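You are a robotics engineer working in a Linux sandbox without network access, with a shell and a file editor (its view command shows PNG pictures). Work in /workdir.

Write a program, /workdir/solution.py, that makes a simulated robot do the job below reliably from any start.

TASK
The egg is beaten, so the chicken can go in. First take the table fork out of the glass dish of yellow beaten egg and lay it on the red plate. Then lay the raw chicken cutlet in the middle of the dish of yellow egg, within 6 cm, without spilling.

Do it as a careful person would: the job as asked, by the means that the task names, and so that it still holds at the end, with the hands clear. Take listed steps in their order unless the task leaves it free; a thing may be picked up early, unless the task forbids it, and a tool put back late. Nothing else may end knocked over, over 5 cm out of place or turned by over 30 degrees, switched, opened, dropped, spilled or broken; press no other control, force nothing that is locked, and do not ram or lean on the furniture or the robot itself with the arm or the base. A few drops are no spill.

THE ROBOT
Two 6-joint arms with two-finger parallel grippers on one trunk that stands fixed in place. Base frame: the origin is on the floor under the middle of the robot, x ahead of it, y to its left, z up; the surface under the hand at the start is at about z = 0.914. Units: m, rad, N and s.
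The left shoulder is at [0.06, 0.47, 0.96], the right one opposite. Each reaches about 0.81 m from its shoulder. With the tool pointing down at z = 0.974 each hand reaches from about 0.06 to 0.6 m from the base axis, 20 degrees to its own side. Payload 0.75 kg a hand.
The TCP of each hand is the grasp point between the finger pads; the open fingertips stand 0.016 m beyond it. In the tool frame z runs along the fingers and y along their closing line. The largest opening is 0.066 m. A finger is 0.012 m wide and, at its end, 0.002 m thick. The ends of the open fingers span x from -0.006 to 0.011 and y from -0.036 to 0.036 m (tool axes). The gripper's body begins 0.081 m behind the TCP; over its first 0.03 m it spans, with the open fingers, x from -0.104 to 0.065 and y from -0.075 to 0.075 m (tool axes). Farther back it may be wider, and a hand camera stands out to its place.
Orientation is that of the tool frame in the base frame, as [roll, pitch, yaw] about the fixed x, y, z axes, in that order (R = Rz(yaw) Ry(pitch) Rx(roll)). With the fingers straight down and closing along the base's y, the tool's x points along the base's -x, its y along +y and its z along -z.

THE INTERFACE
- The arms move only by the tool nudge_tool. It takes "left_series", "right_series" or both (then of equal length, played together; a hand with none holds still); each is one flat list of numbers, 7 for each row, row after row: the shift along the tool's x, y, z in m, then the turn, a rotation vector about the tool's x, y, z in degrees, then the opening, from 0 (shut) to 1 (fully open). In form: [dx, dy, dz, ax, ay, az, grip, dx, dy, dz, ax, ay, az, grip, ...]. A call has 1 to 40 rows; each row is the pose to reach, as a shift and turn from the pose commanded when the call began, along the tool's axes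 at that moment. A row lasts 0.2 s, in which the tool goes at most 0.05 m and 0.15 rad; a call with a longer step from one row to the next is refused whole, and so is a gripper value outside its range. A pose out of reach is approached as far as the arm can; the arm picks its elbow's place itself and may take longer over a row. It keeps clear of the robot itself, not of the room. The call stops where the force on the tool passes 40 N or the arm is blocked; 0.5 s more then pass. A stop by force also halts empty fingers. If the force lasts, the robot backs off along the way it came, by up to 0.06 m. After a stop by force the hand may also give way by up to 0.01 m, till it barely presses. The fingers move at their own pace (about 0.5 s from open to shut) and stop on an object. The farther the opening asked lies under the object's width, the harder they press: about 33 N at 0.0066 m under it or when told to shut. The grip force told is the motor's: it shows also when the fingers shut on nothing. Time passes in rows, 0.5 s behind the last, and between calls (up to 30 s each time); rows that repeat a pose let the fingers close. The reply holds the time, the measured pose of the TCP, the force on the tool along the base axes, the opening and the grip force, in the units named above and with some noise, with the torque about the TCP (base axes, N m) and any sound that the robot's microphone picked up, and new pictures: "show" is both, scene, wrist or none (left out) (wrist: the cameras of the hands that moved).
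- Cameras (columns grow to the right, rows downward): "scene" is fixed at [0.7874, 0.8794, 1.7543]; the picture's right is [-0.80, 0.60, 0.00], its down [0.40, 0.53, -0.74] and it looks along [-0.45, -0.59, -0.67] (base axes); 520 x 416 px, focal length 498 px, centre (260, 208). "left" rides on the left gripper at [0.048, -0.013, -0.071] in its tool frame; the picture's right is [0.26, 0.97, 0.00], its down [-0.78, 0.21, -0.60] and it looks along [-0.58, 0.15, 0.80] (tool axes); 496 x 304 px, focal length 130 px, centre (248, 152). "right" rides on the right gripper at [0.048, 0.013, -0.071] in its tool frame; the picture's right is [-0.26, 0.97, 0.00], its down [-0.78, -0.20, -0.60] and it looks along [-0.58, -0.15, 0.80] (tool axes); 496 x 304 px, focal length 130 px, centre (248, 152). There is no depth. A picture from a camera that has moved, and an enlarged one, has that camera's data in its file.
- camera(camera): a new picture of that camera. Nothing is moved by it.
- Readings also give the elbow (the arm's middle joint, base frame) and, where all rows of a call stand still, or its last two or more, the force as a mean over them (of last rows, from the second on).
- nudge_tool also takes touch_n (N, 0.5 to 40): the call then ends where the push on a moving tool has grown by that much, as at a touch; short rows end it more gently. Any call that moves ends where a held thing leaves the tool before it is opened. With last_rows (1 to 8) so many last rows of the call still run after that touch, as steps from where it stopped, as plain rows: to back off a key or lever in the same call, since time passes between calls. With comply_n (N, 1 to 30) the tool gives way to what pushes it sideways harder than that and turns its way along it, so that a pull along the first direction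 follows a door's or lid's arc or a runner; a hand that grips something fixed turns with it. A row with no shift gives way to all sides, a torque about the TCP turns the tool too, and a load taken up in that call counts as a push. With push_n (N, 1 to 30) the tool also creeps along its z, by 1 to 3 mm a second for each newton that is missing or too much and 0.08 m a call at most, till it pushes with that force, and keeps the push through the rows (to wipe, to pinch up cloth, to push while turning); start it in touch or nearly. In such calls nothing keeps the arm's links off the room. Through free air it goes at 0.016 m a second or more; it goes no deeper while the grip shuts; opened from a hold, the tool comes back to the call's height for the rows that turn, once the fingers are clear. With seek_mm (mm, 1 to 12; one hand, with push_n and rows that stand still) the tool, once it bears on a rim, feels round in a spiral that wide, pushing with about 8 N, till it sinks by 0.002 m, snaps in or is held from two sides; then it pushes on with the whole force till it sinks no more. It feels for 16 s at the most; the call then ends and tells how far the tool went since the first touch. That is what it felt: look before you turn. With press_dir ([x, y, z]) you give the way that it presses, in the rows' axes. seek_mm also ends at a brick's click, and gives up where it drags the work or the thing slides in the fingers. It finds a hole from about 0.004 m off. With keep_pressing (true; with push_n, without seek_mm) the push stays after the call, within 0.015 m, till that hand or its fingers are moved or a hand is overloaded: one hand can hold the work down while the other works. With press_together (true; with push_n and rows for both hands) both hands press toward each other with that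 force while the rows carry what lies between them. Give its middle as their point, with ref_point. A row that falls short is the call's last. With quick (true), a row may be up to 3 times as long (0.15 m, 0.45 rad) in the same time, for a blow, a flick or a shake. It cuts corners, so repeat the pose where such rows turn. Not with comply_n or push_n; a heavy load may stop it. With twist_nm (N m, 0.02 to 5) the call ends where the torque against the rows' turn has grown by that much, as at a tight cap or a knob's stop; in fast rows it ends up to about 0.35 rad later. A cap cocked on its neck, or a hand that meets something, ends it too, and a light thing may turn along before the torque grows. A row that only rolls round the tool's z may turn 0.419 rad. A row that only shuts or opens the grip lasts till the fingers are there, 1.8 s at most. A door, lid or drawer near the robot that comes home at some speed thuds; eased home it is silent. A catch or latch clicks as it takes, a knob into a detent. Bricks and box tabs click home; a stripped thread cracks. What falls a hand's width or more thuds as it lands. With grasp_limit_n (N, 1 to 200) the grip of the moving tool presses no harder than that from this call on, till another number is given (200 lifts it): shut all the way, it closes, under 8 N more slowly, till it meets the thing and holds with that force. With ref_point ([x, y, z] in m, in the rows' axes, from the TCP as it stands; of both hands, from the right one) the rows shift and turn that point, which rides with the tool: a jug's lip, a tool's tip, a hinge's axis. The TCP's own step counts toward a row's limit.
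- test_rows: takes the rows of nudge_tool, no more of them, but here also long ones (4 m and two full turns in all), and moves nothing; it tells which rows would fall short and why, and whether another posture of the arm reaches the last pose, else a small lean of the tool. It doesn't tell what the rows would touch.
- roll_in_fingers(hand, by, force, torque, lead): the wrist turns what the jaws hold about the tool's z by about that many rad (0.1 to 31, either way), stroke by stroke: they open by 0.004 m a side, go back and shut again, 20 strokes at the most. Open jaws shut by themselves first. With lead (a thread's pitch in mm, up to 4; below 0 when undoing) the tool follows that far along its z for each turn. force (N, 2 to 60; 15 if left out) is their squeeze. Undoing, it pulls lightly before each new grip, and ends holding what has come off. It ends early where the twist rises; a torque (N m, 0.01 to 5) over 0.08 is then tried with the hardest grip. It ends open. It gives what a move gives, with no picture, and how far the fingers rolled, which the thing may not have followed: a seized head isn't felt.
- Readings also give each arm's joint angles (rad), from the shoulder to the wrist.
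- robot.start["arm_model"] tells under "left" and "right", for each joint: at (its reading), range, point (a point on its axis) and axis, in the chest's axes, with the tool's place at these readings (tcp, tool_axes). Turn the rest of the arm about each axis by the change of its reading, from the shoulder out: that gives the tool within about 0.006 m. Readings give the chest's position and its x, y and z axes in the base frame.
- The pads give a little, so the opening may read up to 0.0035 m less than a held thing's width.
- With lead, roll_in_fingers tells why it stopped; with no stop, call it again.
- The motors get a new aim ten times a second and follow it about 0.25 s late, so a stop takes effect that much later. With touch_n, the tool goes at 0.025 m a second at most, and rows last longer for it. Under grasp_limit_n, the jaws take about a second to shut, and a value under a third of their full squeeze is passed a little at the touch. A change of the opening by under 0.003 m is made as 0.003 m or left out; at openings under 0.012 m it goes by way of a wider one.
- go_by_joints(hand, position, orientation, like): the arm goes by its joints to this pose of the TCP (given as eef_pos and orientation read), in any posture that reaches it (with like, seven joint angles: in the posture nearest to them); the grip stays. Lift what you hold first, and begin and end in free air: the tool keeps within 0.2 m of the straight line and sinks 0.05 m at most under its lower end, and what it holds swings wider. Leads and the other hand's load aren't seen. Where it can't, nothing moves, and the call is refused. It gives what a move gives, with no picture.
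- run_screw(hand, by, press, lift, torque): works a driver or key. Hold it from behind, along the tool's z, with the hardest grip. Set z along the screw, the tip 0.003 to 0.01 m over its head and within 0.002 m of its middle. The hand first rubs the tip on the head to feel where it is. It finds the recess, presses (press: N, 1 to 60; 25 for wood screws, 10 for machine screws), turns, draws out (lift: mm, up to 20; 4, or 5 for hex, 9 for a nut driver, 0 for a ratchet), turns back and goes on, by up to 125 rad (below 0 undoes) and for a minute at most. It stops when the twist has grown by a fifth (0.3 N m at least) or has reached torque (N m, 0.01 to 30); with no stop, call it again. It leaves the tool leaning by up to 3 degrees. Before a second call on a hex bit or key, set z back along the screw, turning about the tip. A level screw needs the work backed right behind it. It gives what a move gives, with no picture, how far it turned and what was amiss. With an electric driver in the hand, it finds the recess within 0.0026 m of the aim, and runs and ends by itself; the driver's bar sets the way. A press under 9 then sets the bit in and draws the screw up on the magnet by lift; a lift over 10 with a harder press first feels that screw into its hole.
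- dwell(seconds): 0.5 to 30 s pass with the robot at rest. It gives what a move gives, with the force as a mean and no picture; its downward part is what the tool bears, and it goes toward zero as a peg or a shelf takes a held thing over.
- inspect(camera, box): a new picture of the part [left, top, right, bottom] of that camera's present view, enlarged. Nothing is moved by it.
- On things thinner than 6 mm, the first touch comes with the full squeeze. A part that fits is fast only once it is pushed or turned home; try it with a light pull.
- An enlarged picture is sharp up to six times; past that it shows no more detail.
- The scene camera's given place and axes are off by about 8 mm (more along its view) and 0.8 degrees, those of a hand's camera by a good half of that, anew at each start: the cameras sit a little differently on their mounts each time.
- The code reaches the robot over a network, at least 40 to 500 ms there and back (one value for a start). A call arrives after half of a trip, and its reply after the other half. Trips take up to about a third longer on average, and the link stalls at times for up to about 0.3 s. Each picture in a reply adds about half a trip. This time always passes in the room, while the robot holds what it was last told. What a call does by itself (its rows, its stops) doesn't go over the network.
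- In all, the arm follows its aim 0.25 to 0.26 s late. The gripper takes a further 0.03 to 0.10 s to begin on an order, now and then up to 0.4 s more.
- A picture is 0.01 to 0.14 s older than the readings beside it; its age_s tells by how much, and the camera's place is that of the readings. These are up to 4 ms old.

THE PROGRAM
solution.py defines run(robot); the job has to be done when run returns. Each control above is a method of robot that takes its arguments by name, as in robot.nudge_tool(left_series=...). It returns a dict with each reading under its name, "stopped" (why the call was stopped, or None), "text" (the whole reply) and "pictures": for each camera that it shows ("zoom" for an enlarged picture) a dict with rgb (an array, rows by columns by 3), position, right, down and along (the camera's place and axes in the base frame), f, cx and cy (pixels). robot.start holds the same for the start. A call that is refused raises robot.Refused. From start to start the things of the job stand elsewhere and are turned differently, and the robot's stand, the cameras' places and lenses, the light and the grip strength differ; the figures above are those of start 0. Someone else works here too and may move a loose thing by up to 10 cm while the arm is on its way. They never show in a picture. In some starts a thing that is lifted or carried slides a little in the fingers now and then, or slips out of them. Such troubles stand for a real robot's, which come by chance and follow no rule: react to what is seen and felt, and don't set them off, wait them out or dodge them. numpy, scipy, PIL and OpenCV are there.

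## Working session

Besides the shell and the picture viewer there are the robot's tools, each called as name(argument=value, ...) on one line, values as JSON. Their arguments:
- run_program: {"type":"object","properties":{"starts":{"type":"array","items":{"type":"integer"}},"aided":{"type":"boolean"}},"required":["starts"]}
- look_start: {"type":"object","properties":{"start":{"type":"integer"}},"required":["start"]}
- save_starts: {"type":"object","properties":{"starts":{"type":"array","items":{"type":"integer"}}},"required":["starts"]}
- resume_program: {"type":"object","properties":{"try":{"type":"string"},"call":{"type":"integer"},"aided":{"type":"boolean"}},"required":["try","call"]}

Start 0 reads:
time_s: 0.0
left_eef_pos: [0.2958, 0.7436, 1.1097]
left_orientation: [-3.138, -0.007, 3.137]
left_force: [0.2, -0.3, 0.2]
left_moment: [-0.03, 0.03, -0.01]
left_opening: 0.066
left_grasp_force: 0.0
left_joint angles: [-0.857, 0.026, 0.0, 1.375, -0.003, 1.749, -0.864]
left_elbow: [0.1039, 0.521, 1.2578]
right_eef_pos: [0.2807, -0.075, 1.1113]
right_orientation: [-3.133, -0.005, -3.14]
right_force: [0.3, -1.0, -1.1]
right_moment: [0.03, -0.08, 0.01]
right_opening: 0.066
right_grasp_force: 0.0
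right_joint angles: [1.061, 0.398, 0.0, 0.843, 0.002, 1.913, 1.059]
right_elbow: [0.143, -0.3211, 1.214]
chest position: [0.0, -0.0001, 0.96]
chest axes: [[1.0, 0.0, 0.0], [0.0, 1.0, 0.0], [0.0, 0.0, 1.0]]
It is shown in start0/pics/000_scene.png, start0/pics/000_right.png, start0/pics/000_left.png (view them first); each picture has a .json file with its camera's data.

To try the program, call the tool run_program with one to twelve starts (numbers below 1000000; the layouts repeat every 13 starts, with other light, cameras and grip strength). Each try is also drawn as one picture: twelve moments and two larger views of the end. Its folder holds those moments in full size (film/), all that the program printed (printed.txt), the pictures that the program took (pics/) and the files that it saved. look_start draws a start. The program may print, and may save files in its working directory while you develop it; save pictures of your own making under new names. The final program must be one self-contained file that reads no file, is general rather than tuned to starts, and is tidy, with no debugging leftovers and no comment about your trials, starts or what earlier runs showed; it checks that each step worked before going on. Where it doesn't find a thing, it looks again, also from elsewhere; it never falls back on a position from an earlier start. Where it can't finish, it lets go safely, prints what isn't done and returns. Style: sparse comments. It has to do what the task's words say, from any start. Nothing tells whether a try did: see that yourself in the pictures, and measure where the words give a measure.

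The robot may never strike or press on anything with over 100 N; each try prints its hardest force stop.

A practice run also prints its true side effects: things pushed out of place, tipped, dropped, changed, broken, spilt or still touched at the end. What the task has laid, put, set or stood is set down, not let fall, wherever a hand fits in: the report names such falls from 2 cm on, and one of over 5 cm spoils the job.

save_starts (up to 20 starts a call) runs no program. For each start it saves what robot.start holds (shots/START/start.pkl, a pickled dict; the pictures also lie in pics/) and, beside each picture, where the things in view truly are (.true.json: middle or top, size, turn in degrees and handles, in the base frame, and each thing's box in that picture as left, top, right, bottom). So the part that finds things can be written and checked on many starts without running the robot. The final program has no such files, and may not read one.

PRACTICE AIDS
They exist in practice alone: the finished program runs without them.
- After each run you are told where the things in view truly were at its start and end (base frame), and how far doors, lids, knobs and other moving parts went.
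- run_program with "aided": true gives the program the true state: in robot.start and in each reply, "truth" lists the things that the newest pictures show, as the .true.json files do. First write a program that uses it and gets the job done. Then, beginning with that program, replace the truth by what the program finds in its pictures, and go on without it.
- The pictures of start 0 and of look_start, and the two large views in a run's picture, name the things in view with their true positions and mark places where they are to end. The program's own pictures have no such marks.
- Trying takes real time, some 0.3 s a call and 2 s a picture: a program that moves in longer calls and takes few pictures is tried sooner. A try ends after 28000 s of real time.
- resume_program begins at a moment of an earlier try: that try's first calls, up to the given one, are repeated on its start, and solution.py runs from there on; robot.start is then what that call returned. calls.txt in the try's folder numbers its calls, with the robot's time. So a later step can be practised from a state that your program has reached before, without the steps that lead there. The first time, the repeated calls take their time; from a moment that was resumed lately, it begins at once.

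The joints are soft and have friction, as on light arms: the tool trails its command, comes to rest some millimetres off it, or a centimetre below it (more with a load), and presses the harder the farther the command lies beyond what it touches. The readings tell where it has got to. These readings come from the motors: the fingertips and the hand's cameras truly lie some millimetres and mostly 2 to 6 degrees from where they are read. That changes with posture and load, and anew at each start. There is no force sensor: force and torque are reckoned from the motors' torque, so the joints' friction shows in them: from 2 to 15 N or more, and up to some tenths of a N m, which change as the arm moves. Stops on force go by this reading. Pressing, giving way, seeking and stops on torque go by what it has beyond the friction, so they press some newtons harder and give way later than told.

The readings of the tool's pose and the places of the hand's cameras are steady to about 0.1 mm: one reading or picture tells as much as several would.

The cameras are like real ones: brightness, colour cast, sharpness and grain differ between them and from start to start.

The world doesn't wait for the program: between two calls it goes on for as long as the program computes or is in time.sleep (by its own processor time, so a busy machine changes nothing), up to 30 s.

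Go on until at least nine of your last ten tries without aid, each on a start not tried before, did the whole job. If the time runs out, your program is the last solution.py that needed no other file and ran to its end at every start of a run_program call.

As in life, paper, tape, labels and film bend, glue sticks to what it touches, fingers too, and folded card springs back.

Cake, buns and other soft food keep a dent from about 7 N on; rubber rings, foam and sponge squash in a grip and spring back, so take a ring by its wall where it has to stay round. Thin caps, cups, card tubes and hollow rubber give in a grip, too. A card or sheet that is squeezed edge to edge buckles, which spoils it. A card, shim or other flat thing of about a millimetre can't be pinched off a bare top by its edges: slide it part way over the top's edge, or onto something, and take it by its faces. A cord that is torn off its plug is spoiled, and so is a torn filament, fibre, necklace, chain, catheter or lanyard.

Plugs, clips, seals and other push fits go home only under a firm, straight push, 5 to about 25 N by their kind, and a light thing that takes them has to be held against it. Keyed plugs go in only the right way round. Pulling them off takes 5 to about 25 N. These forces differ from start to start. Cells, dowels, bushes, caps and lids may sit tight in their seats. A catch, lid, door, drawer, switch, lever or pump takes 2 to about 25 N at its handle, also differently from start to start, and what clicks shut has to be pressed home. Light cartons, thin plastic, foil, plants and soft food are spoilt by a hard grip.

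```bash
cd /workdir; ls -laR . | head -50; cat start0/pics/*.json; nproc; python3 -V
```

```text
.:
total 16
drwxr-xr-x  4 agent agent 4096 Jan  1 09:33 .
drwxr-xr-x 22 root  root  4096 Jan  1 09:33 ..
drwxr-xr-x  2 agent agent 4096 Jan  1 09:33 pics
drwxr-xr-x  3 agent agent 4096 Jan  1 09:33 start0

./pics:
total 8
drwxr-xr-x 2 agent agent 4096 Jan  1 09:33 .
drwxr-xr-x 4 agent agent 4096 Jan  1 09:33 ..

./start0:
total 12
drwxr-xr-x 3 agent agent 4096 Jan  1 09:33 .
drwxr-xr-x 4 agent agent 4096 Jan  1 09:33 ..
drwxr-xr-x 2 agent agent 4096 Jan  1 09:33 pics

./start0/pics:
total 724
drwxr-xr-x 2 agent agent   4096 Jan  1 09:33 .
drwxr-xr-x 3 agent agent   4096 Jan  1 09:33 ..
-rw-r--r-- 1 agent agent    197 Jan  1  1970 000_left.json
-rw-r--r-- 1 agent agent 217001 Jan  1  1970 000_left.png
-rw-r--r-- 1 agent agent    196 Jan  1  1970 000_right.json
-rw-r--r-- 1 agent agent 198987 Jan  1  1970 000_right.png
-rw-r--r-- 1 agent agent    198 Jan  1  1970 000_scene.json
-rw-r--r-- 1 agent agent 299256 Jan  1  1970 000_scene.png
{"position": [0.2483, 0.7313, 1.1803], "right": [-0.2512, 0.968, -0.0031], "down": [0.7804, 0.2044, 0.5908], "along": [0.5726, 0.146, -0.8068], "f": 130.5, "cx": 248.0, "cy": 152.0, "age_s": 0.034}{"position": [0.2333, -0.0625, 1.1832], "right": [0.2544, 0.967, -0.0112], "down": [0.7792, -0.1981, 0.5946], "along": [0.5727, -0.16, -0.804], "f": 130.5, "cx": 248.0, "cy": 152.0, "age_s": 0.02}{"position": [0.7874, 0.8794, 1.7543], "right": [-0.7975, 0.6033, 0.0], "down": [0.4025, 0.5321, -0.7449], "along": [-0.4494, -0.5941, -0.6672], "f": 498.5, "cx": 260.0, "cy": 208.0, "age_s": 0.105}2
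Python 3.13.15
```

View /workdir/start0/pics/000_scene.png

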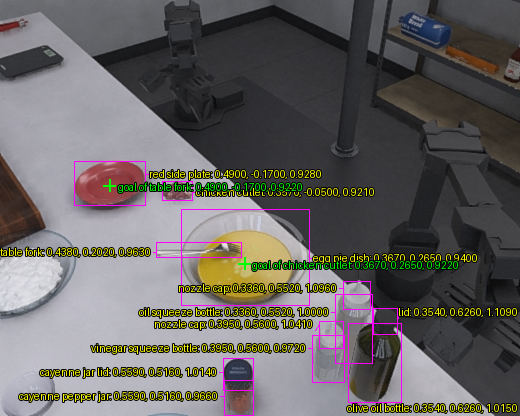

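View /workdir/start0/pics/000_right.png

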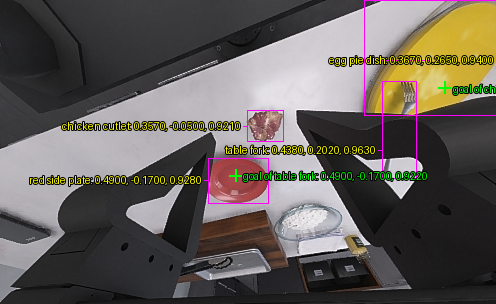

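View /workdir/start0/pics/000_left.png

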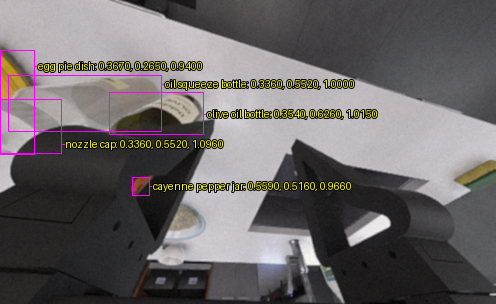

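save_starts(starts=[0,1,2,3,4,5,6,7,8,9,10,11,12])

```text
shots/0: start.pkl, pics/000_scene.true.json, pics/000_right.true.json, pics/000_left.true.json
shots/1: start.pkl, pics/000_scene.true.json, pics/000_right.true.json, pics/000_left.true.json
shots/2: start.pkl, pics/000_scene.true.json, pics/000_right.true.json, pics/000_left.true.json
shots/3: start.pkl, pics/000_scene.true.json, pics/000_right.true.json, pics/000_left.true.json
shots/4: start.pkl, pics/000_scene.true.json, pics/000_right.true.json, pics/000_left.true.json
shots/5: start.pkl, pics/000_scene.true.json, pics/000_right.true.json, pics/000_left.true.json
shots/6: start.pkl, pics/000_scene.true.json, pics/000_right.true.json, pics/000_left.true.json
shots/7: start.pkl, pics/000_scene.true.json, pics/000_right.true.json, pics/000_left.true.json
start 8: the simulator could not run this start; take another
shots/9: start.pkl, pics/000_scene.true.json, pics/000_right.true.json, pics/000_left.true.json
shots/10: start.pkl, pics/000_scene.true.json, pics/000_right.true.json, pics/000_left.true.json
shots/11: start.pkl, pics/000_scene.true.json, pics/000_right.true.json, pics/000_left.true.json
shots/12: start.pkl, pics/000_scene.true.json, pics/000_right.true.json, pics/000_left.true.json
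```

```bash
cd /workdir; ls shots/0 shots/0/pics; cat shots/0/pics/000_scene.true.json; echo; python3 -c "
import pickle
d=pickle.load(open('shots/0/start.pkl','rb'))
for k,v in d.items():
    if k!='pictures': print(k, repr(v))
for k,v in d['pictures'].items():
    print(k,{a:(b if a!='rgb' else b.shape) for a,b in v.items()})
"
```

```text
shots/0:
pics
start.pkl

shots/0/pics:
000_left.json
000_left.png
000_left.true.json
000_right.json
000_right.png
000_right.true.json
000_scene.json
000_scene.png
000_scene.true.json
{"time_s": 0.0, "things": [{"name": "table fork", "centre": [0.438, 0.202, 0.963], "size": [0.202, 0.025, 0.017], "yaw": 165.0, "tilt": 21, "foot_top_z": [0.919, 1.006], "box": [156, 242, 241, 257]}, {"name": "red side plate", "centre": [0.49, -0.17, 0.928], "size": [0.18, 0.18, 0.029], "yaw": -107.0, "tilt": 0, "foot_top_z": [0.914, 0.943], "box": [74, 161, 145, 205]}, {"name": "chicken cutlet", "centre": [0.357, -0.05, 0.921], "corners": [[0.378, -0.085, 0.919], [0.392, -0.041, 0.92], [0.341, -0.017, 0.919], [0.34, -0.083, 0.921]], "top_z": 0.932, "box": [162, 181, 192, 200]}, {"name": "egg pie dish", "centre": [0.367, 0.265, 0.94], "size": [0.276, 0.276, 0.052], "yaw": -161.0, "tilt": 0, "foot_top_z": [0.914, 0.966], "box": [181, 209, 309, 305]}, {"name": "lid", "centre": [0.354, 0.626, 1.109], "size": [0.034, 0.034, 0.022], "yaw": -90.0, "tilt": 0, "foot_top_z": [1.098, 1.12], "box": [373, 308, 397, 334]}, {"name": "olive oil bottle", "centre": [0.354, 0.626, 1.015], "size": [0.072, 0.072, 0.203], "yaw": -90.0, "tilt": 0, "foot_top_z": [0.914, 1.117], "box": [348, 323, 401, 402]}, {"name": "nozzle cap", "centre": [0.336, 0.552, 1.096], "size": [0.045, 0.044, 0.046], "yaw": -80.0, "tilt": 0, "foot_top_z": [1.073, 1.119], "box": [343, 281, 370, 309]},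 {"name": "nozzle cap", "centre": [0.395, 0.56, 1.041], "size": [0.04, 0.039, 0.046], "yaw": -80.0, "tilt": 0, "foot_top_z": [1.018, 1.064], "box": [319, 321, 343, 348]}, {"name": "oil squeeze bottle", "centre": [0.336, 0.552, 1.0], "size": [0.058, 0.058, 0.172], "yaw": -80.0, "tilt": 0, "foot_top_z": [0.914, 1.085], "box": [335, 294, 372, 363]}, {"name": "vinegar squeeze bottle", "centre": [0.395, 0.56, 0.972], "size": [0.05, 0.05, 0.116], "yaw": -80.0, "tilt": 0, "foot_top_z": [0.914, 1.03], "box": [312, 335, 344, 382]}, {"name": "cayenne jar lid", "centre": [0.559, 0.516, 1.014], "size": [0.048, 0.048, 0.018], "yaw": -38.0, "tilt": 0, "foot_top_z": [1.005, 1.022], "box": [223, 358, 253, 390]}, {"name": "cayenne pepper jar", "centre": [0.559, 0.516, 0.966], "size": [0.047, 0.047, 0.105], "yaw": -38.0, "tilt": 0, "foot_top_z": [0.914, 1.019], "box": [224, 380, 253, 415]}]}
stopped None
text 'time_s: 0.0\nleft_eef_pos: [0.2958, 0.7436, 1.1097]\nleft_orientation: [-3.138, -0.007, 3.137]\nleft_force: [0.2, -0.3, 0.2]\nleft_moment: [-0.03, 0.03, -0.01]\nleft_opening: 0.066\nleft_grasp_force: 0.0\nleft_joint angles: [-0.857, 0.026, 0.0, 1.375, -0.003, 1.749, -0.864]\nleft_elbow: [0.1039, 0.521, 1.2578]\nright_eef_pos: [0.2807, -0.075, 1.1113]\nright_orientation: [-3.133, -0.005, -3.14]\nright_force: [0.3, -1.0, -1.1]\nright_moment: [0.03, -0.08, 0.01]\nright_opening: 0.066\nright_grasp_force: 0.0\nright_joint angles: [1.061, 0.398, 0.0, 0.843, 0.002, 1.913, 1.059]\nright_elbow: [0.143, -0.3211, 1.214]\nchest position: [0.0, -0.0001, 0.96]\nchest axes: [[1.0, 0.0, 0.0], [0.0, 1.0, 0.0], [0.0, 0.0, 1.0]]'
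time_s 0.0
left_eef_pos [0.2958, 0.7436, 1.1097]
left_orientation [-3.138, -0.007, 3.137]
left_force [0.2, -0.3, 0.2]
left_moment [-0.03, 0.03, -0.01]
left_opening 0.066
left_grasp_force 0.0
left_joint angles [-0.857, 0.026, 0.0, 1.375, -0.003, 1.749, -0.864]
left_elbow [0.1039, 0.521, 1.2578]
right_eef_pos [0.2807, -0.075, 1.1113]
right_orientation [-3.133, -0.005, -3.14]
right_force [0.3, -1.0, -1.1]
right_moment [0.03, -0.08, 0.01]
right_opening 0.066
right_grasp_force 0.0
right_joint angles [1.061, 0.398, 0.0, 0.843, 0.002, 1.913, 1.059]
right_elbow [0.143, -0.3211, 1.214]
chest position [0.0, -0.0001, 0.96]
chest axes [[1.0, 0.0, 0.0], [0.0, 1.0, 0.0], [0.0, 0.0, 1.0]]
arm_model {'left': {'at': [-0.85765, 0.02531, 0.0, 1.3748, -0.00279, 1.74899, -0.86411], 'range': [[-3.05433, 3.05433], [-1.81514, 1.22173], [0.0, 0.0], [0.03491, 3.10669], [-3.05433, 3.05433], [-1.8326, 2.19911], [-3.05433, 3.05433]], 'point': [[0.06, 0.47, -0.0481], [0.06, 0.47, 0.0], [0.06, 0.47, 0.0], [0.1039, 0.5208, 0.2984], [0.2329, 0.6699, 0.3324], [0.2973, 0.7444, 0.3493], [0.2966, 0.744, 0.2446]], 'axis': [[0.0, 0.0, -1.0], [-0.7563, 0.6542, 0.0], [0.0, 0.0, 0.0], [-0.7563, 0.6542, 0.0], [-0.6447, -0.7454, -0.1698], [-0.7566, 0.6538, 0.0027], [0.0069, 0.0039, 1.0]], 'slides': [False, False, False, False, False, False, False], 'tcp': [0.296, 0.7436, 0.1496], 'tool_axes': [[-1.0, 0.0051, 0.0061], [0.0051, 1.0, -0.0039], [-0.0061, -0.0039, -1.0]]}, 'right': {'at': [1.06116, 0.39759, 0.0, 0.8423, 0.00105, 1.91306, 1.05889], 'range': [[-3.05433, 3.05433], [-1.81514, 1.22173], [0.0, 0.0], [0.03491, 3.10669], [-3.05433, 3.05433], [-1.8326, 2.19911], [-3.05433, 3.05433]], 'point': [[0.06, -0.47, -0.048], [0.06, -0.47, 0.0], [0.06, -0.47, 0.0], [0.1435, -0.3207, 0.2535], [0.2357, -0.1555, 0.3185], [0.2819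, -0.073, 0.351], [0.2812, -0.074, 0.2463]], 'axis': [[0.0, 0.0, 1.0], [-0.8729, 0.4878, 0.0], [0.0, 0.0, 0.0], [-0.8729, 0.4878, 0.0], [0.4614, 0.8256, 0.3249], [-0.8731, 0.4876, 0.0009], [-0.0064, -0.0095, -0.9999]], 'slides': [False, False, False, False, False, False, False], 'tcp': [0.2807, -0.0749, 0.1513], 'tool_axes': [[-1.0, -0.0018, 0.0056], [-0.0018, 1.0, -0.0095], [-0.0056, -0.0095, -0.9999]]}}
scene {'position': array([0.7874, 0.8794, 1.7543]), 'right': array([-0.7975,  0.6033,  0.    ]), 'down': array([ 0.4025,  0.5321, -0.7449]), 'along': array([-0.4494, -0.5941, -0.6672]), 'f': 498.5, 'cx': 260.0, 'cy': 208.0, 'age_s': 0.105, 'rgb': (416, 520, 3)}
right {'position': array([ 0.2333, -0.0625,  1.1832]), 'right': array([ 0.2544,  0.967 , -0.0112]), 'down': array([ 0.7792, -0.1981,  0.5946]), 'along': array([ 0.5727, -0.16  , -0.804 ]), 'f': 130.5, 'cx': 248.0, 'cy': 152.0, 'age_s': 0.02, 'rgb': (304, 496, 3)}
left {'position': array([0.2483, 0.7313, 1.1803]), 'right': array([-0.2512,  0.968 , -0.0031]), 'down': array([0.7804, 0.2044, 0.5908]), 'along': array([ 0.5726,  0.146 , -0.8068]), 'f': 130.5, 'cx': 248.0, 'cy': 152.0, 'age_s': 0.034, 'rgb': (304, 496, 3)}
```

```bash
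cd /workdir; python3 -c "
import json,pickle
for s in [0,1,2,3,4,5,6,7,9,10,11,12]:
    print('==',s)
    d=pickle.load(open(f'shots/{s}/start.pkl','rb'))
    print({k:v for k,v in d.items() if 'eef' in k or 'chest' in k})
    print({k:v for k,v in d['pictures']['scene'].items() if k!='rgb'})
    seen=set()
    for c in ['scene','right','left']:
        t=json.load(open(f'shots/{s}/pics/000_{c}.true.json'))
        it = t if isinstance(t,list) else t.get('things',t)
        for o in it:
            if o['name'] in seen: continue
            seen.add(o['name'])
            print(c,o)
"
```

```text
== 0
{'left_eef_pos': [0.2958, 0.7436, 1.1097], 'right_eef_pos': [0.2807, -0.075, 1.1113], 'chest position': [0.0, -0.0001, 0.96], 'chest axes': [[1.0, 0.0, 0.0], [0.0, 1.0, 0.0], [0.0, 0.0, 1.0]]}
{'position': array([0.7874, 0.8794, 1.7543]), 'right': array([-0.7975,  0.6033,  0.    ]), 'down': array([ 0.4025,  0.5321, -0.7449]), 'along': array([-0.4494, -0.5941, -0.6672]), 'f': 498.5, 'cx': 260.0, 'cy': 208.0, 'age_s': 0.105}
scene {'name': 'table fork', 'centre': [0.438, 0.202, 0.963], 'size': [0.202, 0.025, 0.017], 'yaw': 165.0, 'tilt': 21, 'foot_top_z': [0.919, 1.006], 'box': [156, 242, 241, 257]}
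scene {'name': 'red side plate', 'centre': [0.49, -0.17, 0.928], 'size': [0.18, 0.18, 0.029], 'yaw': -107.0, 'tilt': 0, 'foot_top_z': [0.914, 0.943], 'box': [74, 161, 145, 205]}
scene {'name': 'chicken cutlet', 'centre': [0.357, -0.05, 0.921], 'corners': [[0.378, -0.085, 0.919], [0.392, -0.041, 0.92], [0.341, -0.017, 0.919], [0.34, -0.083, 0.921]], 'top_z': 0.932, 'box': [162, 181, 192, 200]}
scene {'name': 'egg pie dish', 'centre': [0.367, 0.265, 0.94], 'size': [0.276, 0.276, 0.052], 'yaw': -161.0, 'tilt': 0, 'foot_top_z': [0.914, 0.966], 'box': [181, 209, 309, 305]}
scene {'name': 'lid', 'centre': [0.354, 0.626, 1.109], 'size': [0.034, 0.034, 0.022], 'yaw': -90.0, 'tilt': 0, 'foot_top_z': [1.098, 1.12], 'box': [373, 308, 397, 334]}
scene {'name': 'olive oil bottle', 'centre': [0.354, 0.626, 1.015], 'size': [0.072, 0.072, 0.203], 'yaw': -90.0, 'tilt': 0, 'foot_top_z': [0.914, 1.117], 'box': [348, 323, 401, 402]}
scene {'name': 'nozzle cap', 'centre': [0.336, 0.552, 1.096], 'size': [0.045, 0.044, 0.046], 'yaw': -80.0, 'tilt': 0, 'foot_top_z': [1.073, 1.119], 'box': [343, 281, 370, 309]}
scene {'name': 'oil squeeze bottle', 'centre': [0.336, 0.552, 1.0], 'size': [0.058, 0.058, 0.172], 'yaw': -80.0, 'tilt': 0, 'foot_top_z': [0.914, 1.085], 'box': [335, 294, 372, 363]}
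scene {'name': 'vinegar squeeze bottle', 'centre': [0.395, 0.56, 0.972], 'size': [0.05, 0.05, 0.116], 'yaw': -80.0, 'tilt': 0, 'foot_top_z': [0.914, 1.03], 'box': [312, 335, 344, 382]}
scene {'name': 'cayenne jar lid', 'centre': [0.559, 0.516, 1.014], 'size': [0.048, 0.048, 0.018], 'yaw': -38.0, 'tilt': 0, 'foot_top_z': [1.005, 1.022], 'box': [223, 358, 253, 390]}
scene {'name': 'cayenne pepper jar', 'centre': [0.559, 0.516, 0.966], 'size': [0.047, 0.047, 0.105], 'yaw': -38.0, 'tilt': 0, 'foot_top_z': [0.914, 1.019], 'box': [224, 380, 253, 415]}
== 1
{'left_eef_pos': [0.3559, 0.3378, 1.1123], 'right_eef_pos': [0.3003, -0.4705, 1.1583], 'chest position': [0.0001, 0.0001, 0.9598], 'chest axes': [[1.0, 0.0, 0.0], [0.0, 1.0, 0.0], [0.0, 0.0, 1.0]]}
{'position': array([ 0.5905, -0.7852,  1.5908]), 'right': array([0.9349, 0.3549, 0.    ]), 'down': array([ 0.1919, -0.5056, -0.8411]), 'along': array([-0.2985,  0.7864, -0.5409]), 'f': 571.5, 'cx': 260.0, 'cy': 208.0, 'age_s': 0.118}
scene {'name': 'table fork', 'centre': [0.412, 0.394, 0.963], 'size': [0.202, 0.025, 0.017], 'yaw': -92.0, 'tilt': 21, 'foot_top_z': [0.919, 1.006], 'box': [348, 128, 378, 191]}
scene {'name': 'red side plate', 'centre': [0.499, 0.004, 0.928], 'size': [0.18, 0.18, 0.029], 'yaw': -2.0, 'tilt': 0, 'foot_top_z': [0.914, 0.943], 'box': [313, 246, 419, 315]}
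scene {'name': 'chicken cutlet', 'centre': [0.357, 0.0, 0.921], 'corners': [[0.378, -0.035, 0.919], [0.392, 0.009, 0.92], [0.341, 0.033, 0.919], [0.34, -0.033, 0.921]], 'top_z': 0.932, 'box': [265, 255, 308, 286]}
scene {'name': 'egg pie dish', 'centre': [0.366, 0.312, 0.94], 'size': [0.276, 0.276, 0.052], 'yaw': -58.0, 'tilt': 0, 'foot_top_z': [0.914, 0.966], 'box': [272, 141, 399, 214]}
scene {'name': 'nozzle cap', 'centre': [0.336, 0.602, 1.096], 'size': [0.045, 0.044, 0.046], 'yaw': -80.0, 'tilt': 0, 'foot_top_z': [1.073, 1.119], 'box': [347, 64, 365, 79]}
scene {'name': 'oil squeeze bottle', 'centre': [0.336, 0.602, 1.0], 'size': [0.058, 0.058, 0.172], 'yaw': -80.0, 'tilt': 0, 'foot_top_z': [0.914, 1.085], 'box': [338, 77, 367, 138]}
scene {'name': 'vinegar squeeze bottle', 'centre': [0.395, 0.61, 0.972], 'size': [0.05, 0.05, 0.116], 'yaw': -80.0, 'tilt': 0, 'foot_top_z': [0.914, 1.03], 'box': [362, 99, 386, 140]}
scene {'name': 'cayenne jar lid', 'centre': [0.559, 0.566, 1.014], 'size': [0.048, 0.048, 0.018], 'yaw': -38.0, 'tilt': 0, 'foot_top_z': [1.005, 1.022], 'box': [431, 110, 452, 125]}
scene {'name': 'lid', 'centre': [0.354, 0.676, 1.109], 'size': [0.034, 0.034, 0.022], 'yaw': -90.0, 'tilt': 0, 'foot_top_z': [1.098, 1.12], 'box': [363, 50, 377, 60]}
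scene {'name': 'cayenne pepper jar', 'centre': [0.559, 0.566, 0.966], 'size': [0.047, 0.047, 0.105], 'yaw': -38.0, 'tilt': 0, 'foot_top_z': [0.914, 1.019], 'box': [424, 121, 450, 157]}
scene {'name': 'olive oil bottle', 'centre': [0.354, 0.676, 1.015], 'size': [0.072, 0.072, 0.203], 'yaw': -90.0, 'tilt': 0, 'foot_top_z': [0.914, 1.117], 'box': [360, 58, 381, 128]}
== 2
{'left_eef_pos': [0.3131, 0.2779, 1.1126], 'right_eef_pos': [0.3004, -0.4701, 1.158], 'chest position': [0.0, -0.0001, 0.9599], 'chest axes': [[1.0, 0.0, 0.0], [0.0, 1.0, 0.0], [0.0, 0.0, 1.0]]}
{'position': array([0.9978, 0.4469, 1.6619]), 'right': array([-0.4726,  0.8813,  0.    ]), 'down': array([ 0.5474,  0.2936, -0.7836]), 'along': array([-0.6906, -0.3704, -0.6212]), 'f': 498.0, 'cx': 260.0, 'cy': 208.0, 'age_s': 0.075}
scene {'name': 'table fork', 'centre': [0.399, 0.265, 0.963], 'size': [0.202, 0.025, 0.017], 'yaw': 146.0, 'tilt': 21, 'foot_top_z': [0.919, 1.006], 'box': [278, 289, 364, 313]}
scene {'name': 'red side plate', 'centre': [0.496, -0.026, 0.928], 'size': [0.18, 0.18, 0.029], 'yaw': -143.0, 'tilt': 0, 'foot_top_z': [0.914, 0.943], 'box': [119, 255, 213, 324]}
scene {'name': 'chicken cutlet', 'centre': [0.357, 0.05, 0.921], 'corners': [[0.378, 0.015, 0.919], [0.392, 0.059, 0.92], [0.341, 0.083, 0.919], [0.34, 0.017, 0.921]], 'top_z': 0.932, 'box': [216, 251, 256, 278]}
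scene {'name': 'egg pie dish', 'centre': [0.353, 0.347, 0.94], 'size': [0.276, 0.276, 0.052], 'yaw': -180.0, 'tilt': 0, 'foot_top_z': [0.914, 0.966], 'box': [301, 249, 454, 366]}
scene {'name': 'nozzle cap', 'centre': [0.336, 0.652, 1.096], 'size': [0.045, 0.044, 0.046], 'yaw': -80.0, 'tilt': 0, 'foot_top_z': [1.073, 1.119]}
scene {'name': 'oil squeeze bottle', 'centre': [0.336, 0.652, 1.0], 'size': [0.058, 0.058, 0.172], 'yaw': -80.0, 'tilt': 0, 'foot_top_z': [0.914, 1.085]}
scene {'name': 'vinegar squeeze bottle', 'centre': [0.395, 0.66, 0.972], 'size': [0.05, 0.05, 0.116], 'yaw': -80.0, 'tilt': 0, 'foot_top_z': [0.914, 1.03]}
scene {'name': 'lid', 'centre': [0.354, 0.726, 1.109], 'size': [0.034, 0.034, 0.022], 'yaw': -90.0, 'tilt': 0, 'foot_top_z': [1.098, 1.12]}
== 3
{'left_eef_pos': [0.3838, 0.3401, 1.1123], 'right_eef_pos': [0.2876, -0.0398, 1.1104], 'chest position': [0.0001, 0.0002, 0.9598], 'chest axes': [[1.0, -0.0002, 0.0], [0.0002, 1.0, 0.0], [0.0, 0.0, 1.0]]}
{'position': array([1.0704, 0.0137, 1.5989]), 'right': array([0.1452, 0.9894, 0.    ]), 'down': array([ 0.6532, -0.0958, -0.7511]), 'along': array([-0.7431,  0.109 , -0.6602]), 'f': 563.3, 'cx': 260.0, 'cy': 208.0, 'age_s': 0.086}
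scene {'name': 'table fork', 'centre': [0.39, 0.37, 0.963], 'size': [0.202, 0.025, 0.017], 'yaw': -53.0, 'tilt': 21, 'foot_top_z': [0.919, 1.006], 'box': [371, 159, 447, 244]}
scene {'name': 'red side plate', 'centre': [0.511, -0.052, 0.928], 'size': [0.18, 0.18, 0.029], 'yaw': -22.0, 'tilt': 0, 'foot_top_z': [0.914, 0.943], 'box': [102, 246, 223, 340]}
scene {'name': 'chicken cutlet', 'centre': [0.357, 0.0, 0.921], 'corners': [[0.378, -0.035, 0.919], [0.392, 0.009, 0.92], [0.341, 0.033, 0.919], [0.34, -0.033, 0.921]], 'top_z': 0.932, 'box': [170, 211, 216, 243]}
scene {'name': 'egg pie dish', 'centre': [0.406, 0.277, 0.94], 'size': [0.276, 0.276, 0.052], 'yaw': -19.0, 'tilt': 0, 'foot_top_z': [0.914, 0.966], 'box': [277, 160, 445, 276]}
scene {'name': 'nozzle cap', 'centre': [0.336, 0.602, 1.096], 'size': [0.045, 0.044, 0.046], 'yaw': -80.0, 'tilt': 0, 'foot_top_z': [1.073, 1.119]}
scene {'name': 'oil squeeze bottle', 'centre': [0.336, 0.602, 1.0], 'size': [0.058, 0.058, 0.172], 'yaw': -80.0, 'tilt': 0, 'foot_top_z': [0.914, 1.085], 'box': [499, 127, 520, 197]}
scene {'name': 'cayenne jar lid', 'centre': [0.56, 0.566, 1.014], 'size': [0.048, 0.048, 0.018], 'yaw': -38.0, 'tilt': 0, 'foot_top_z': [1.005, 1.022]}
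scene {'name': 'vinegar squeeze bottle', 'centre': [0.395, 0.61, 0.972], 'size': [0.05, 0.05, 0.116], 'yaw': -80.0, 'tilt': 0, 'foot_top_z': [0.914, 1.03]}
scene {'name': 'cayenne pepper jar', 'centre': [0.56, 0.566, 0.966], 'size': [0.047, 0.047, 0.105], 'yaw': -38.0, 'tilt': 0, 'foot_top_z': [0.914, 1.019]}
scene {'name': 'olive oil bottle', 'centre': [0.354, 0.676, 1.015], 'size': [0.072, 0.072, 0.203], 'yaw': -90.0, 'tilt': 0, 'foot_top_z': [0.914, 1.117]}
== 4
{'left_eef_pos': [0.2591, 0.1304, 1.145], 'right_eef_pos': [0.2759, -0.089, 1.1107], 'chest position': [-0.0001, 0.0001, 0.96], 'chest axes': [[1.0, 0.0, 0.0], [0.0, 1.0, 0.0], [0.0, 0.0, 1.0]]}
{'position': array([ 0.8007, -0.5611,  1.5123]), 'right': array([0.7683, 0.6401, 0.    ]), 'down': array([ 0.3969, -0.4764, -0.7846]), 'along': array([-0.5022,  0.6028, -0.62  ]), 'f': 462.8, 'cx': 260.0, 'cy': 208.0, 'age_s': 0.066}
scene {'name': 'table fork', 'centre': [0.303, 0.27, 0.963], 'size': [0.202, 0.025, 0.017], 'yaw': -10.0, 'tilt': 21, 'foot_top_z': [0.919, 1.006], 'box': [286, 116, 346, 173]}
scene {'name': 'red side plate', 'centre': [0.53, -0.151, 0.928], 'size': [0.18, 0.18, 0.029], 'yaw': 95.0, 'tilt': 0, 'foot_top_z': [0.914, 0.943], 'box': [232, 264, 346, 354]}
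scene {'name': 'chicken cutlet', 'centre': [0.357, 0.0, 0.921], 'corners': [[0.378, -0.035, 0.919], [0.392, 0.009, 0.92], [0.341, 0.033, 0.919], [0.34, -0.033, 0.921]], 'top_z': 0.932, 'box': [241, 211, 280, 239]}
scene {'name': 'egg pie dish', 'centre': [0.378, 0.213, 0.94], 'size': [0.276, 0.276, 0.052], 'yaw': 23.0, 'tilt': 0, 'foot_top_z': [0.914, 0.966], 'box': [267, 133, 394, 210]}
== 5
{'left_eef_pos': [0.2622, 0.771, 1.1105], 'right_eef_pos': [0.2882, -0.0374, 1.111], 'chest position': [-0.0, 0.0, 0.9599], 'chest axes': [[1.0, -0.0002, 0.0], [0.0002, 1.0, 0.0], [0.0, 0.0, 1.0]]}
{'position': array([ 0.8445, -0.3974,  1.6757]), 'right': array([0.7202, 0.6937, 0.    ]), 'down': array([ 0.5051, -0.5245, -0.6854]), 'along': array([-0.4755,  0.4937, -0.7282]), 'f': 407.1, 'cx': 260.0, 'cy': 208.0, 'age_s': 0.056}
scene {'name': 'table fork', 'centre': [0.524, 0.251, 0.963], 'size': [0.202, 0.025, 0.017], 'yaw': 175.0, 'tilt': 21, 'foot_top_z': [0.919, 1.006], 'box': [314, 197, 382, 224]}
scene {'name': 'red side plate', 'centre': [0.523, -0.074, 0.928], 'size': [0.18, 0.18, 0.029], 'yaw': -127.0, 'tilt': 0, 'foot_top_z': [0.914, 0.943], 'box': [211, 262, 297, 338]}
scene {'name': 'chicken cutlet', 'centre': [0.407, 0.0, 0.921], 'corners': [[0.428, -0.035, 0.919], [0.442, 0.009, 0.92], [0.391, 0.033, 0.919], [0.39, -0.033, 0.921]], 'top_z': 0.932, 'box': [222, 240, 254, 266]}
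scene {'name': 'egg pie dish', 'centre': [0.444, 0.301, 0.94], 'size': [0.276, 0.276, 0.052], 'yaw': -151.0, 'tilt': 0, 'foot_top_z': [0.914, 0.966], 'box': [279, 150, 386, 225]}
scene {'name': 'lid', 'centre': [0.404, 0.676, 1.109], 'size': [0.034, 0.034, 0.022], 'yaw': -90.0, 'tilt': 0, 'foot_top_z': [1.098, 1.12], 'box': [399, 67, 413, 80]}
scene {'name': 'olive oil bottle', 'centre': [0.404, 0.676, 1.015], 'size': [0.072, 0.072, 0.203], 'yaw': -90.0, 'tilt': 0, 'foot_top_z': [0.914, 1.117], 'box': [384, 77, 413, 134]}
scene {'name': 'nozzle cap', 'centre': [0.386, 0.602, 1.096], 'size': [0.045, 0.044, 0.046], 'yaw': -80.0, 'tilt': 0, 'foot_top_z': [1.073, 1.119], 'box': [376, 77, 393, 97]}
scene {'name': 'oil squeeze bottle', 'centre': [0.386, 0.602, 1.0], 'size': [0.058, 0.058, 0.172], 'yaw': -80.0, 'tilt': 0, 'foot_top_z': [0.914, 1.085], 'box': [363, 92, 393, 143]}
scene {'name': 'vinegar squeeze bottle', 'centre': [0.445, 0.61, 0.972], 'size': [0.05, 0.05, 0.116], 'yaw': -80.0, 'tilt': 0, 'foot_top_z': [0.914, 1.03], 'box': [382, 116, 406, 150]}
scene {'name': 'cayenne jar lid', 'centre': [0.61, 0.566, 1.014], 'size': [0.048, 0.048, 0.018], 'yaw': -38.0, 'tilt': 0, 'foot_top_z': [1.005, 1.022], 'box': [435, 140, 456, 157]}
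scene {'name': 'cayenne pepper jar', 'centre': [0.61, 0.566, 0.966], 'size': [0.047, 0.047, 0.105], 'yaw': -38.0, 'tilt': 0, 'foot_top_z': [0.914, 1.019], 'box': [425, 150, 452, 180]}
== 6
{'left_eef_pos': [0.2885, 0.2062, 1.1121], 'right_eef_pos': [0.2853, -0.0526, 1.1103], 'chest position': [0.0, -0.0, 0.9599], 'chest axes': [[1.0, 0.0, 0.0], [0.0, 1.0, 0.0], [0.0, 0.0, 1.0]]}
{'position': array([0.8877, 0.4911, 1.7236]), 'right': array([-0.5793,  0.8151,  0.    ]), 'down': array([ 0.5691,  0.4045, -0.7159]), 'along': array([-0.5835, -0.4147, -0.6982]), 'f': 502.9, 'cx': 260.0, 'cy': 208.0, 'age_s': 0.07}
scene {'name': 'table fork', 'centre': [0.336, 0.395, 0.963], 'size': [0.202, 0.025, 0.017], 'yaw': -20.0, 'tilt': 21, 'foot_top_z': [0.919, 1.006], 'box': [355, 277, 440, 356]}
scene {'name': 'red side plate', 'centre': [0.479, -0.101, 0.928], 'size': [0.18, 0.18, 0.029], 'yaw': -144.0, 'tilt': 0, 'foot_top_z': [0.914, 0.943], 'box': [100, 220, 188, 286]}
scene {'name': 'chicken cutlet', 'centre': [0.357, 0.0, 0.921], 'corners': [[0.378, -0.035, 0.919], [0.392, 0.009, 0.92], [0.341, 0.033, 0.919], [0.34, -0.033, 0.921]], 'top_z': 0.932, 'box': [199, 230, 239, 257]}
scene {'name': 'egg pie dish', 'centre': [0.401, 0.326, 0.94], 'size': [0.276, 0.276, 0.052], 'yaw': 14.0, 'tilt': 0, 'foot_top_z': [0.914, 0.966], 'box': [268, 260, 426, 395]}
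scene {'name': 'oil squeeze bottle', 'centre': [0.336, 0.602, 1.0], 'size': [0.058, 0.058, 0.172], 'yaw': -80.0, 'tilt': 0, 'foot_top_z': [0.914, 1.085], 'box': [489, 333, 520, 397]}
scene {'name': 'nozzle cap', 'centre': [0.395, 0.61, 1.041], 'size': [0.04, 0.039, 0.046], 'yaw': -80.0, 'tilt': 0, 'foot_top_z': [1.018, 1.064], 'box': [510, 373, 520, 400]}
scene {'name': 'vinegar squeeze bottle', 'centre': [0.395, 0.61, 0.972], 'size': [0.05, 0.05, 0.116], 'yaw': -80.0, 'tilt': 0, 'foot_top_z': [0.914, 1.03], 'box': [485, 380, 520, 416]}
== 7
{'left_eef_pos': [0.34, 0.3208, 1.1121], 'right_eef_pos': [0.2848, -0.0542, 1.1105], 'chest position': [0.0, -0.0, 0.9599], 'chest axes': [[1.0, 0.0, 0.0], [0.0, 1.0, 0.0], [0.0, 0.0, 1.0]]}
{'position': array([ 0.6098, -0.4593,  1.5784]), 'right': array([0.9308, 0.3655, 0.    ]), 'down': array([ 0.2529, -0.6442, -0.7218]), 'along': array([-0.2638,  0.6719, -0.6921]), 'f': 472.7, 'cx': 260.0, 'cy': 208.0, 'age_s': 0.094}
scene {'name': 'table fork', 'centre': [0.354, 0.284, 0.963], 'size': [0.202, 0.025, 0.017], 'yaw': 49.0, 'tilt': 21, 'foot_top_z': [0.919, 1.006], 'box': [232, 151, 313, 163]}
scene {'name': 'red side plate', 'centre': [0.539, -0.006, 0.928], 'size': [0.18, 0.18, 0.029], 'yaw': 97.0, 'tilt': 0, 'foot_top_z': [0.914, 0.943], 'box': [266, 256, 379, 351]}
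scene {'name': 'chicken cutlet', 'centre': [0.357, 0.05, 0.921], 'corners': [[0.378, 0.015, 0.919], [0.392, 0.059, 0.92], [0.341, 0.083, 0.919], [0.34, 0.017, 0.921]], 'top_z': 0.932, 'box': [212, 235, 254, 271]}
scene {'name': 'egg pie dish', 'centre': [0.442, 0.319, 0.94], 'size': [0.276, 0.276, 0.052], 'yaw': 83.0, 'tilt': 0, 'foot_top_z': [0.914, 0.966], 'box': [255, 120, 388, 208]}
scene {'name': 'nozzle cap', 'centre': [0.395, 0.66, 1.041], 'size': [0.04, 0.039, 0.046], 'yaw': -80.0, 'tilt': 0, 'foot_top_z': [1.018, 1.064], 'box': [335, 39, 351, 61]}
scene {'name': 'oil squeeze bottle', 'centre': [0.336, 0.652, 1.0], 'size': [0.058, 0.058, 0.172], 'yaw': -80.0, 'tilt': 0, 'foot_top_z': [0.914, 1.085], 'box': [305, 38, 331, 97]}
scene {'name': 'vinegar squeeze bottle', 'centre': [0.395, 0.66, 0.972], 'size': [0.05, 0.05, 0.116], 'yaw': -80.0, 'tilt': 0, 'foot_top_z': [0.914, 1.03], 'box': [328, 58, 352, 99]}
scene {'name': 'cayenne jar lid', 'centre': [0.559, 0.616, 1.014], 'size': [0.048, 0.048, 0.018], 'yaw': -38.0, 'tilt': 0, 'foot_top_z': [1.005, 1.022], 'box': [395, 71, 417, 88]}
scene {'name': 'cayenne pepper jar', 'centre': [0.559, 0.616, 0.966], 'size': [0.047, 0.047, 0.105], 'yaw': -38.0, 'tilt': 0, 'foot_top_z': [0.914, 1.019], 'box': [388, 83, 414, 120]}
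scene {'name': 'lid', 'centre': [0.354, 0.726, 1.109], 'size': [0.034, 0.034, 0.022], 'yaw': -90.0, 'tilt': 0, 'foot_top_z': [1.098, 1.12], 'box': [330, 1, 345, 16]}
scene {'name': 'olive oil bottle', 'centre': [0.354, 0.726, 1.015], 'size': [0.072, 0.072, 0.203], 'yaw': -90.0, 'tilt': 0, 'foot_top_z': [0.914, 1.117], 'box': [327, 13, 349, 85]}
== 9
{'left_eef_pos': [0.2669, 0.1142, 1.1115], 'right_eef_pos': [0.2797, -0.0764, 1.1101], 'chest position': [0.0001, -0.0, 0.9597], 'chest axes': [[1.0, -0.0002, 0.0], [0.0002, 1.0, 0.0], [0.0, 0.0, 1.0]]}
{'position': array([ 1.0726, -0.0233,  1.5581]), 'right': array([0.0355, 0.9994, 0.    ]), 'down': array([ 0.6055, -0.0215, -0.7955]), 'along': array([-0.795 ,  0.0282, -0.6059]), 'f': 571.5, 'cx': 260.0, 'cy': 208.0, 'age_s': 0.05}
scene {'name': 'table fork', 'centre': [0.304, 0.172, 0.963], 'size': [0.202, 0.025, 0.017], 'yaw': 48.0, 'tilt': 21, 'foot_top_z': [0.919, 1.006], 'box': [319, 171, 413, 249]}
scene {'name': 'red side plate', 'centre': [0.496, -0.171, 0.928], 'size': [0.18, 0.18, 0.029], 'yaw': 92.0, 'tilt': 0, 'foot_top_z': [0.914, 0.943], 'box': [88, 262, 214, 355]}
scene {'name': 'chicken cutlet', 'centre': [0.357, -0.05, 0.921], 'corners': [[0.378, -0.085, 0.919], [0.392, -0.041, 0.92], [0.341, -0.017, 0.919], [0.34, -0.083, 0.921]], 'top_z': 0.932, 'box': [212, 236, 260, 268]}
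scene {'name': 'egg pie dish', 'centre': [0.392, 0.206, 0.94], 'size': [0.276, 0.276, 0.052], 'yaw': 82.0, 'tilt': 0, 'foot_top_z': [0.914, 0.966], 'box': [309, 190, 487, 310]}
scene {'name': 'nozzle cap', 'centre': [0.336, 0.552, 1.096], 'size': [0.045, 0.044, 0.046], 'yaw': -80.0, 'tilt': 0, 'foot_top_z': [1.073, 1.119]}
== 10
{'left_eef_pos': [0.2579, 0.7737, 1.1103], 'right_eef_pos': [0.2817, -0.0681, 1.1106], 'chest position': [-0.0, -0.0001, 0.96], 'chest axes': [[1.0, 0.0, 0.0], [0.0, 1.0, 0.0], [0.0, 0.0, 1.0]]}
{'position': array([1.0396, 0.2192, 1.8905]), 'right': array([0.0619, 0.9981, 0.    ]), 'down': array([ 0.8239, -0.0511, -0.5644]), 'along': array([-0.5633,  0.035 , -0.8255]), 'f': 457.7, 'cx': 260.0, 'cy': 208.0, 'age_s': 0.093}
scene {'name': 'table fork', 'centre': [0.53, 0.344, 0.963], 'size': [0.202, 0.025, 0.017], 'yaw': -140.0, 'tilt': 21, 'foot_top_z': [0.919, 1.006], 'box': [271, 237, 337, 278]}
scene {'name': 'red side plate', 'centre': [0.555, -0.075, 0.928], 'size': [0.18, 0.18, 0.029], 'yaw': -49.0, 'tilt': 0, 'foot_top_z': [0.914, 0.943], 'box': [80, 245, 160, 316]}
scene {'name': 'chicken cutlet', 'centre': [0.407, 0.0, 0.921], 'corners': [[0.428, -0.035, 0.919], [0.442, 0.009, 0.92], [0.391, 0.033, 0.919], [0.39, -0.033, 0.921]], 'top_z': 0.932, 'box': [144, 216, 176, 242]}
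scene {'name': 'egg pie dish', 'centre': [0.438, 0.323, 0.94], 'size': [0.276, 0.276, 0.052], 'yaw': -107.0, 'tilt': 0, 'foot_top_z': [0.914, 0.966], 'box': [232, 177, 347, 273]}
scene {'name': 'lid', 'centre': [0.404, 0.676, 1.109], 'size': [0.034, 0.034, 0.022], 'yaw': -90.0, 'tilt': 0, 'foot_top_z': [1.098, 1.12], 'box': [440, 155, 459, 173]}
scene {'name': 'olive oil bottle', 'centre': [0.404, 0.676, 1.015], 'size': [0.072, 0.072, 0.203], 'yaw': -90.0, 'tilt': 0, 'foot_top_z': [0.914, 1.117], 'box': [417, 166, 457, 225]}
scene {'name': 'nozzle cap', 'centre': [0.386, 0.602, 1.096], 'size': [0.045, 0.044, 0.046], 'yaw': -80.0, 'tilt': 0, 'foot_top_z': [1.073, 1.119], 'box': [400, 156, 422, 178]}
scene {'name': 'oil squeeze bottle', 'centre': [0.386, 0.602, 1.0], 'size': [0.058, 0.058, 0.172], 'yaw': -80.0, 'tilt': 0, 'foot_top_z': [0.914, 1.085], 'box': [383, 166, 421, 219]}
scene {'name': 'vinegar squeeze bottle', 'centre': [0.445, 0.61, 0.972], 'size': [0.05, 0.05, 0.116], 'yaw': -80.0, 'tilt': 0, 'foot_top_z': [0.914, 1.03], 'box': [392, 201, 422, 237]}
scene {'name': 'cayenne jar lid', 'centre': [0.609, 0.566, 1.014], 'size': [0.048, 0.048, 0.018], 'yaw': -38.0, 'tilt': 0, 'foot_top_z': [1.005, 1.022], 'box': [400, 258, 425, 282]}
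scene {'name': 'cayenne pepper jar', 'centre': [0.609, 0.566, 0.966], 'size': [0.047, 0.047, 0.105], 'yaw': -38.0, 'tilt': 0, 'foot_top_z': [0.914, 1.019], 'box': [390, 268, 419, 299]}
== 11
{'left_eef_pos': [0.303, 0.1841, 1.1121], 'right_eef_pos': [0.2773, -0.0856, 1.1106], 'chest position': [0.0001, -0.0001, 0.9599], 'chest axes': [[1.0, -0.0002, 0.0], [0.0002, 1.0, 0.0], [0.0, 0.0, 1.0]]}
{'position': array([1.0202, 0.3824, 1.5976]), 'right': array([-0.4591,  0.8884,  0.    ]), 'down': array([ 0.5306,  0.2742, -0.802 ]), 'along': array([-0.7125, -0.3682, -0.5973]), 'f': 499.2, 'cx': 260.0, 'cy': 208.0, 'age_s': 0.099}
scene {'name': 'table fork', 'centre': [0.495, 0.185, 0.963], 'size': [0.202, 0.025, 0.017], 'yaw': -173.0, 'tilt': 21, 'foot_top_z': [0.919, 1.006], 'box': [275, 289, 317, 349]}
scene {'name': 'red side plate', 'centre': [0.503, -0.162, 0.928], 'size': [0.18, 0.18, 0.029], 'yaw': 11.0, 'tilt': 0, 'foot_top_z': [0.914, 0.943], 'box': [83, 231, 178, 296]}
scene {'name': 'chicken cutlet', 'centre': [0.357, -0.05, 0.921], 'corners': [[0.378, -0.085, 0.919], [0.392, -0.041, 0.92], [0.341, -0.017, 0.919], [0.34, -0.083, 0.921]], 'top_z': 0.932, 'box': [200, 230, 241, 255]}
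scene {'name': 'egg pie dish', 'centre': [0.406, 0.217, 0.94], 'size': [0.276, 0.276, 0.052], 'yaw': -139.0, 'tilt': 0, 'foot_top_z': [0.914, 0.966], 'box': [257, 234, 417, 351]}
scene {'name': 'nozzle cap', 'centre': [0.336, 0.552, 1.096], 'size': [0.045, 0.044, 0.046], 'yaw': -80.0, 'tilt': 0, 'foot_top_z': [1.073, 1.119]}
scene {'name': 'oil squeeze bottle', 'centre': [0.336, 0.552, 1.0], 'size': [0.058, 0.058, 0.172], 'yaw': -80.0, 'tilt': 0, 'foot_top_z': [0.914, 1.085]}
scene {'name': 'vinegar squeeze bottle', 'centre': [0.395, 0.56, 0.972], 'size': [0.05, 0.05, 0.116], 'yaw': -80.0, 'tilt': 0, 'foot_top_z': [0.914, 1.03]}
scene {'name': 'cayenne jar lid', 'centre': [0.559, 0.516, 1.014], 'size': [0.048, 0.048, 0.018], 'yaw': -38.0, 'tilt': 0, 'foot_top_z': [1.005, 1.022], 'box': [500, 393, 520, 416]}
scene {'name': 'lid', 'centre': [0.354, 0.626, 1.109], 'size': [0.034, 0.034, 0.022], 'yaw': -90.0, 'tilt': 0, 'foot_top_z': [1.098, 1.12]}
scene {'name': 'cayenne pepper jar', 'centre': [0.559, 0.516, 0.966], 'size': [0.047, 0.047, 0.105], 'yaw': -38.0, 'tilt': 0, 'foot_top_z': [0.914, 1.019]}
== 12
{'left_eef_pos': [0.3378, 0.2481, 1.1116], 'right_eef_pos': [0.3004, -0.4701, 1.1582], 'chest position': [-0.0, -0.0, 0.96], 'chest axes': [[1.0, 0.0, 0.0], [0.0, 1.0, 0.0], [0.0, 0.0, 1.0]]}
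{'position': array([0.7739, 0.7134, 1.6998]), 'right': array([-0.8114,  0.5846,  0.    ]), 'down': array([ 0.4054,  0.5627, -0.7204]), 'along': array([-0.4211, -0.5845, -0.6936]), 'f': 455.3, 'cx': 260.0, 'cy': 208.0, 'age_s': 0.112}
scene {'name': 'table fork', 'centre': [0.496, 0.433, 0.963], 'size': [0.202, 0.025, 0.017], 'yaw': -107.0, 'tilt': 21, 'foot_top_z': [0.919, 1.006], 'box': [274, 325, 328, 402]}
scene {'name': 'red side plate', 'centre': [0.514, -0.068, 0.928], 'size': [0.18, 0.18, 0.029], 'yaw': -36.0, 'tilt': 0, 'foot_top_z': [0.914, 0.943], 'box': [120, 185, 196, 238]}
scene {'name': 'chicken cutlet', 'centre': [0.357, 0.05, 0.921], 'corners': [[0.378, 0.015, 0.919], [0.392, 0.059, 0.92], [0.341, 0.083, 0.919], [0.34, 0.017, 0.921]], 'top_z': 0.932, 'box': [223, 204, 256, 226]}
scene {'name': 'egg pie dish', 'centre': [0.43, 0.365, 0.94], 'size': [0.276, 0.276, 0.052], 'yaw': -73.0, 'tilt': 0, 'foot_top_z': [0.914, 0.966], 'box': [229, 254, 377, 381]}
scene {'name': 'nozzle cap', 'centre': [0.336, 0.652, 1.096], 'size': [0.045, 0.044, 0.046], 'yaw': -80.0, 'tilt': 0, 'foot_top_z': [1.073, 1.119], 'box': [469, 350, 506, 385]}
scene {'name': 'oil squeeze bottle', 'centre': [0.336, 0.652, 1.0], 'size': [0.058, 0.058, 0.172], 'yaw': -80.0, 'tilt': 0, 'foot_top_z': [0.914, 1.085], 'box': [437, 357, 503, 416]}
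scene {'name': 'vinegar squeeze bottle', 'centre': [0.395, 0.66, 0.972], 'size': [0.05, 0.05, 0.116], 'yaw': -80.0, 'tilt': 0, 'foot_top_z': [0.914, 1.03], 'box': [430, 402, 443, 416]}
```

```bash
cd /workdir; mkdir -p view; python3 -c "
import pickle, numpy as np, cv2
S=[0,1,2,3,4,5,6,7,9,10,11,12]
for c in ['scene','right','left']:
    ims=[]
    for s in S:
        d=pickle.load(open(f'shots/{s}/start.pkl','rb'))
        im=d['pictures'][c]['rgb'][:,:,::-1].copy()
        cv2.putText(im,str(s),(5,20),0,0.7,(0,255,0),2)
        ims.append(im)
    for k in range(2):
        g=np.vstack([np.hstack(ims[6*k+i*3:6*k+i*3+3]) for i in range(2)])
        cv2.imwrite(f'view/all_{c}_{k}.png',g)
"
```

```text
(no output)
```

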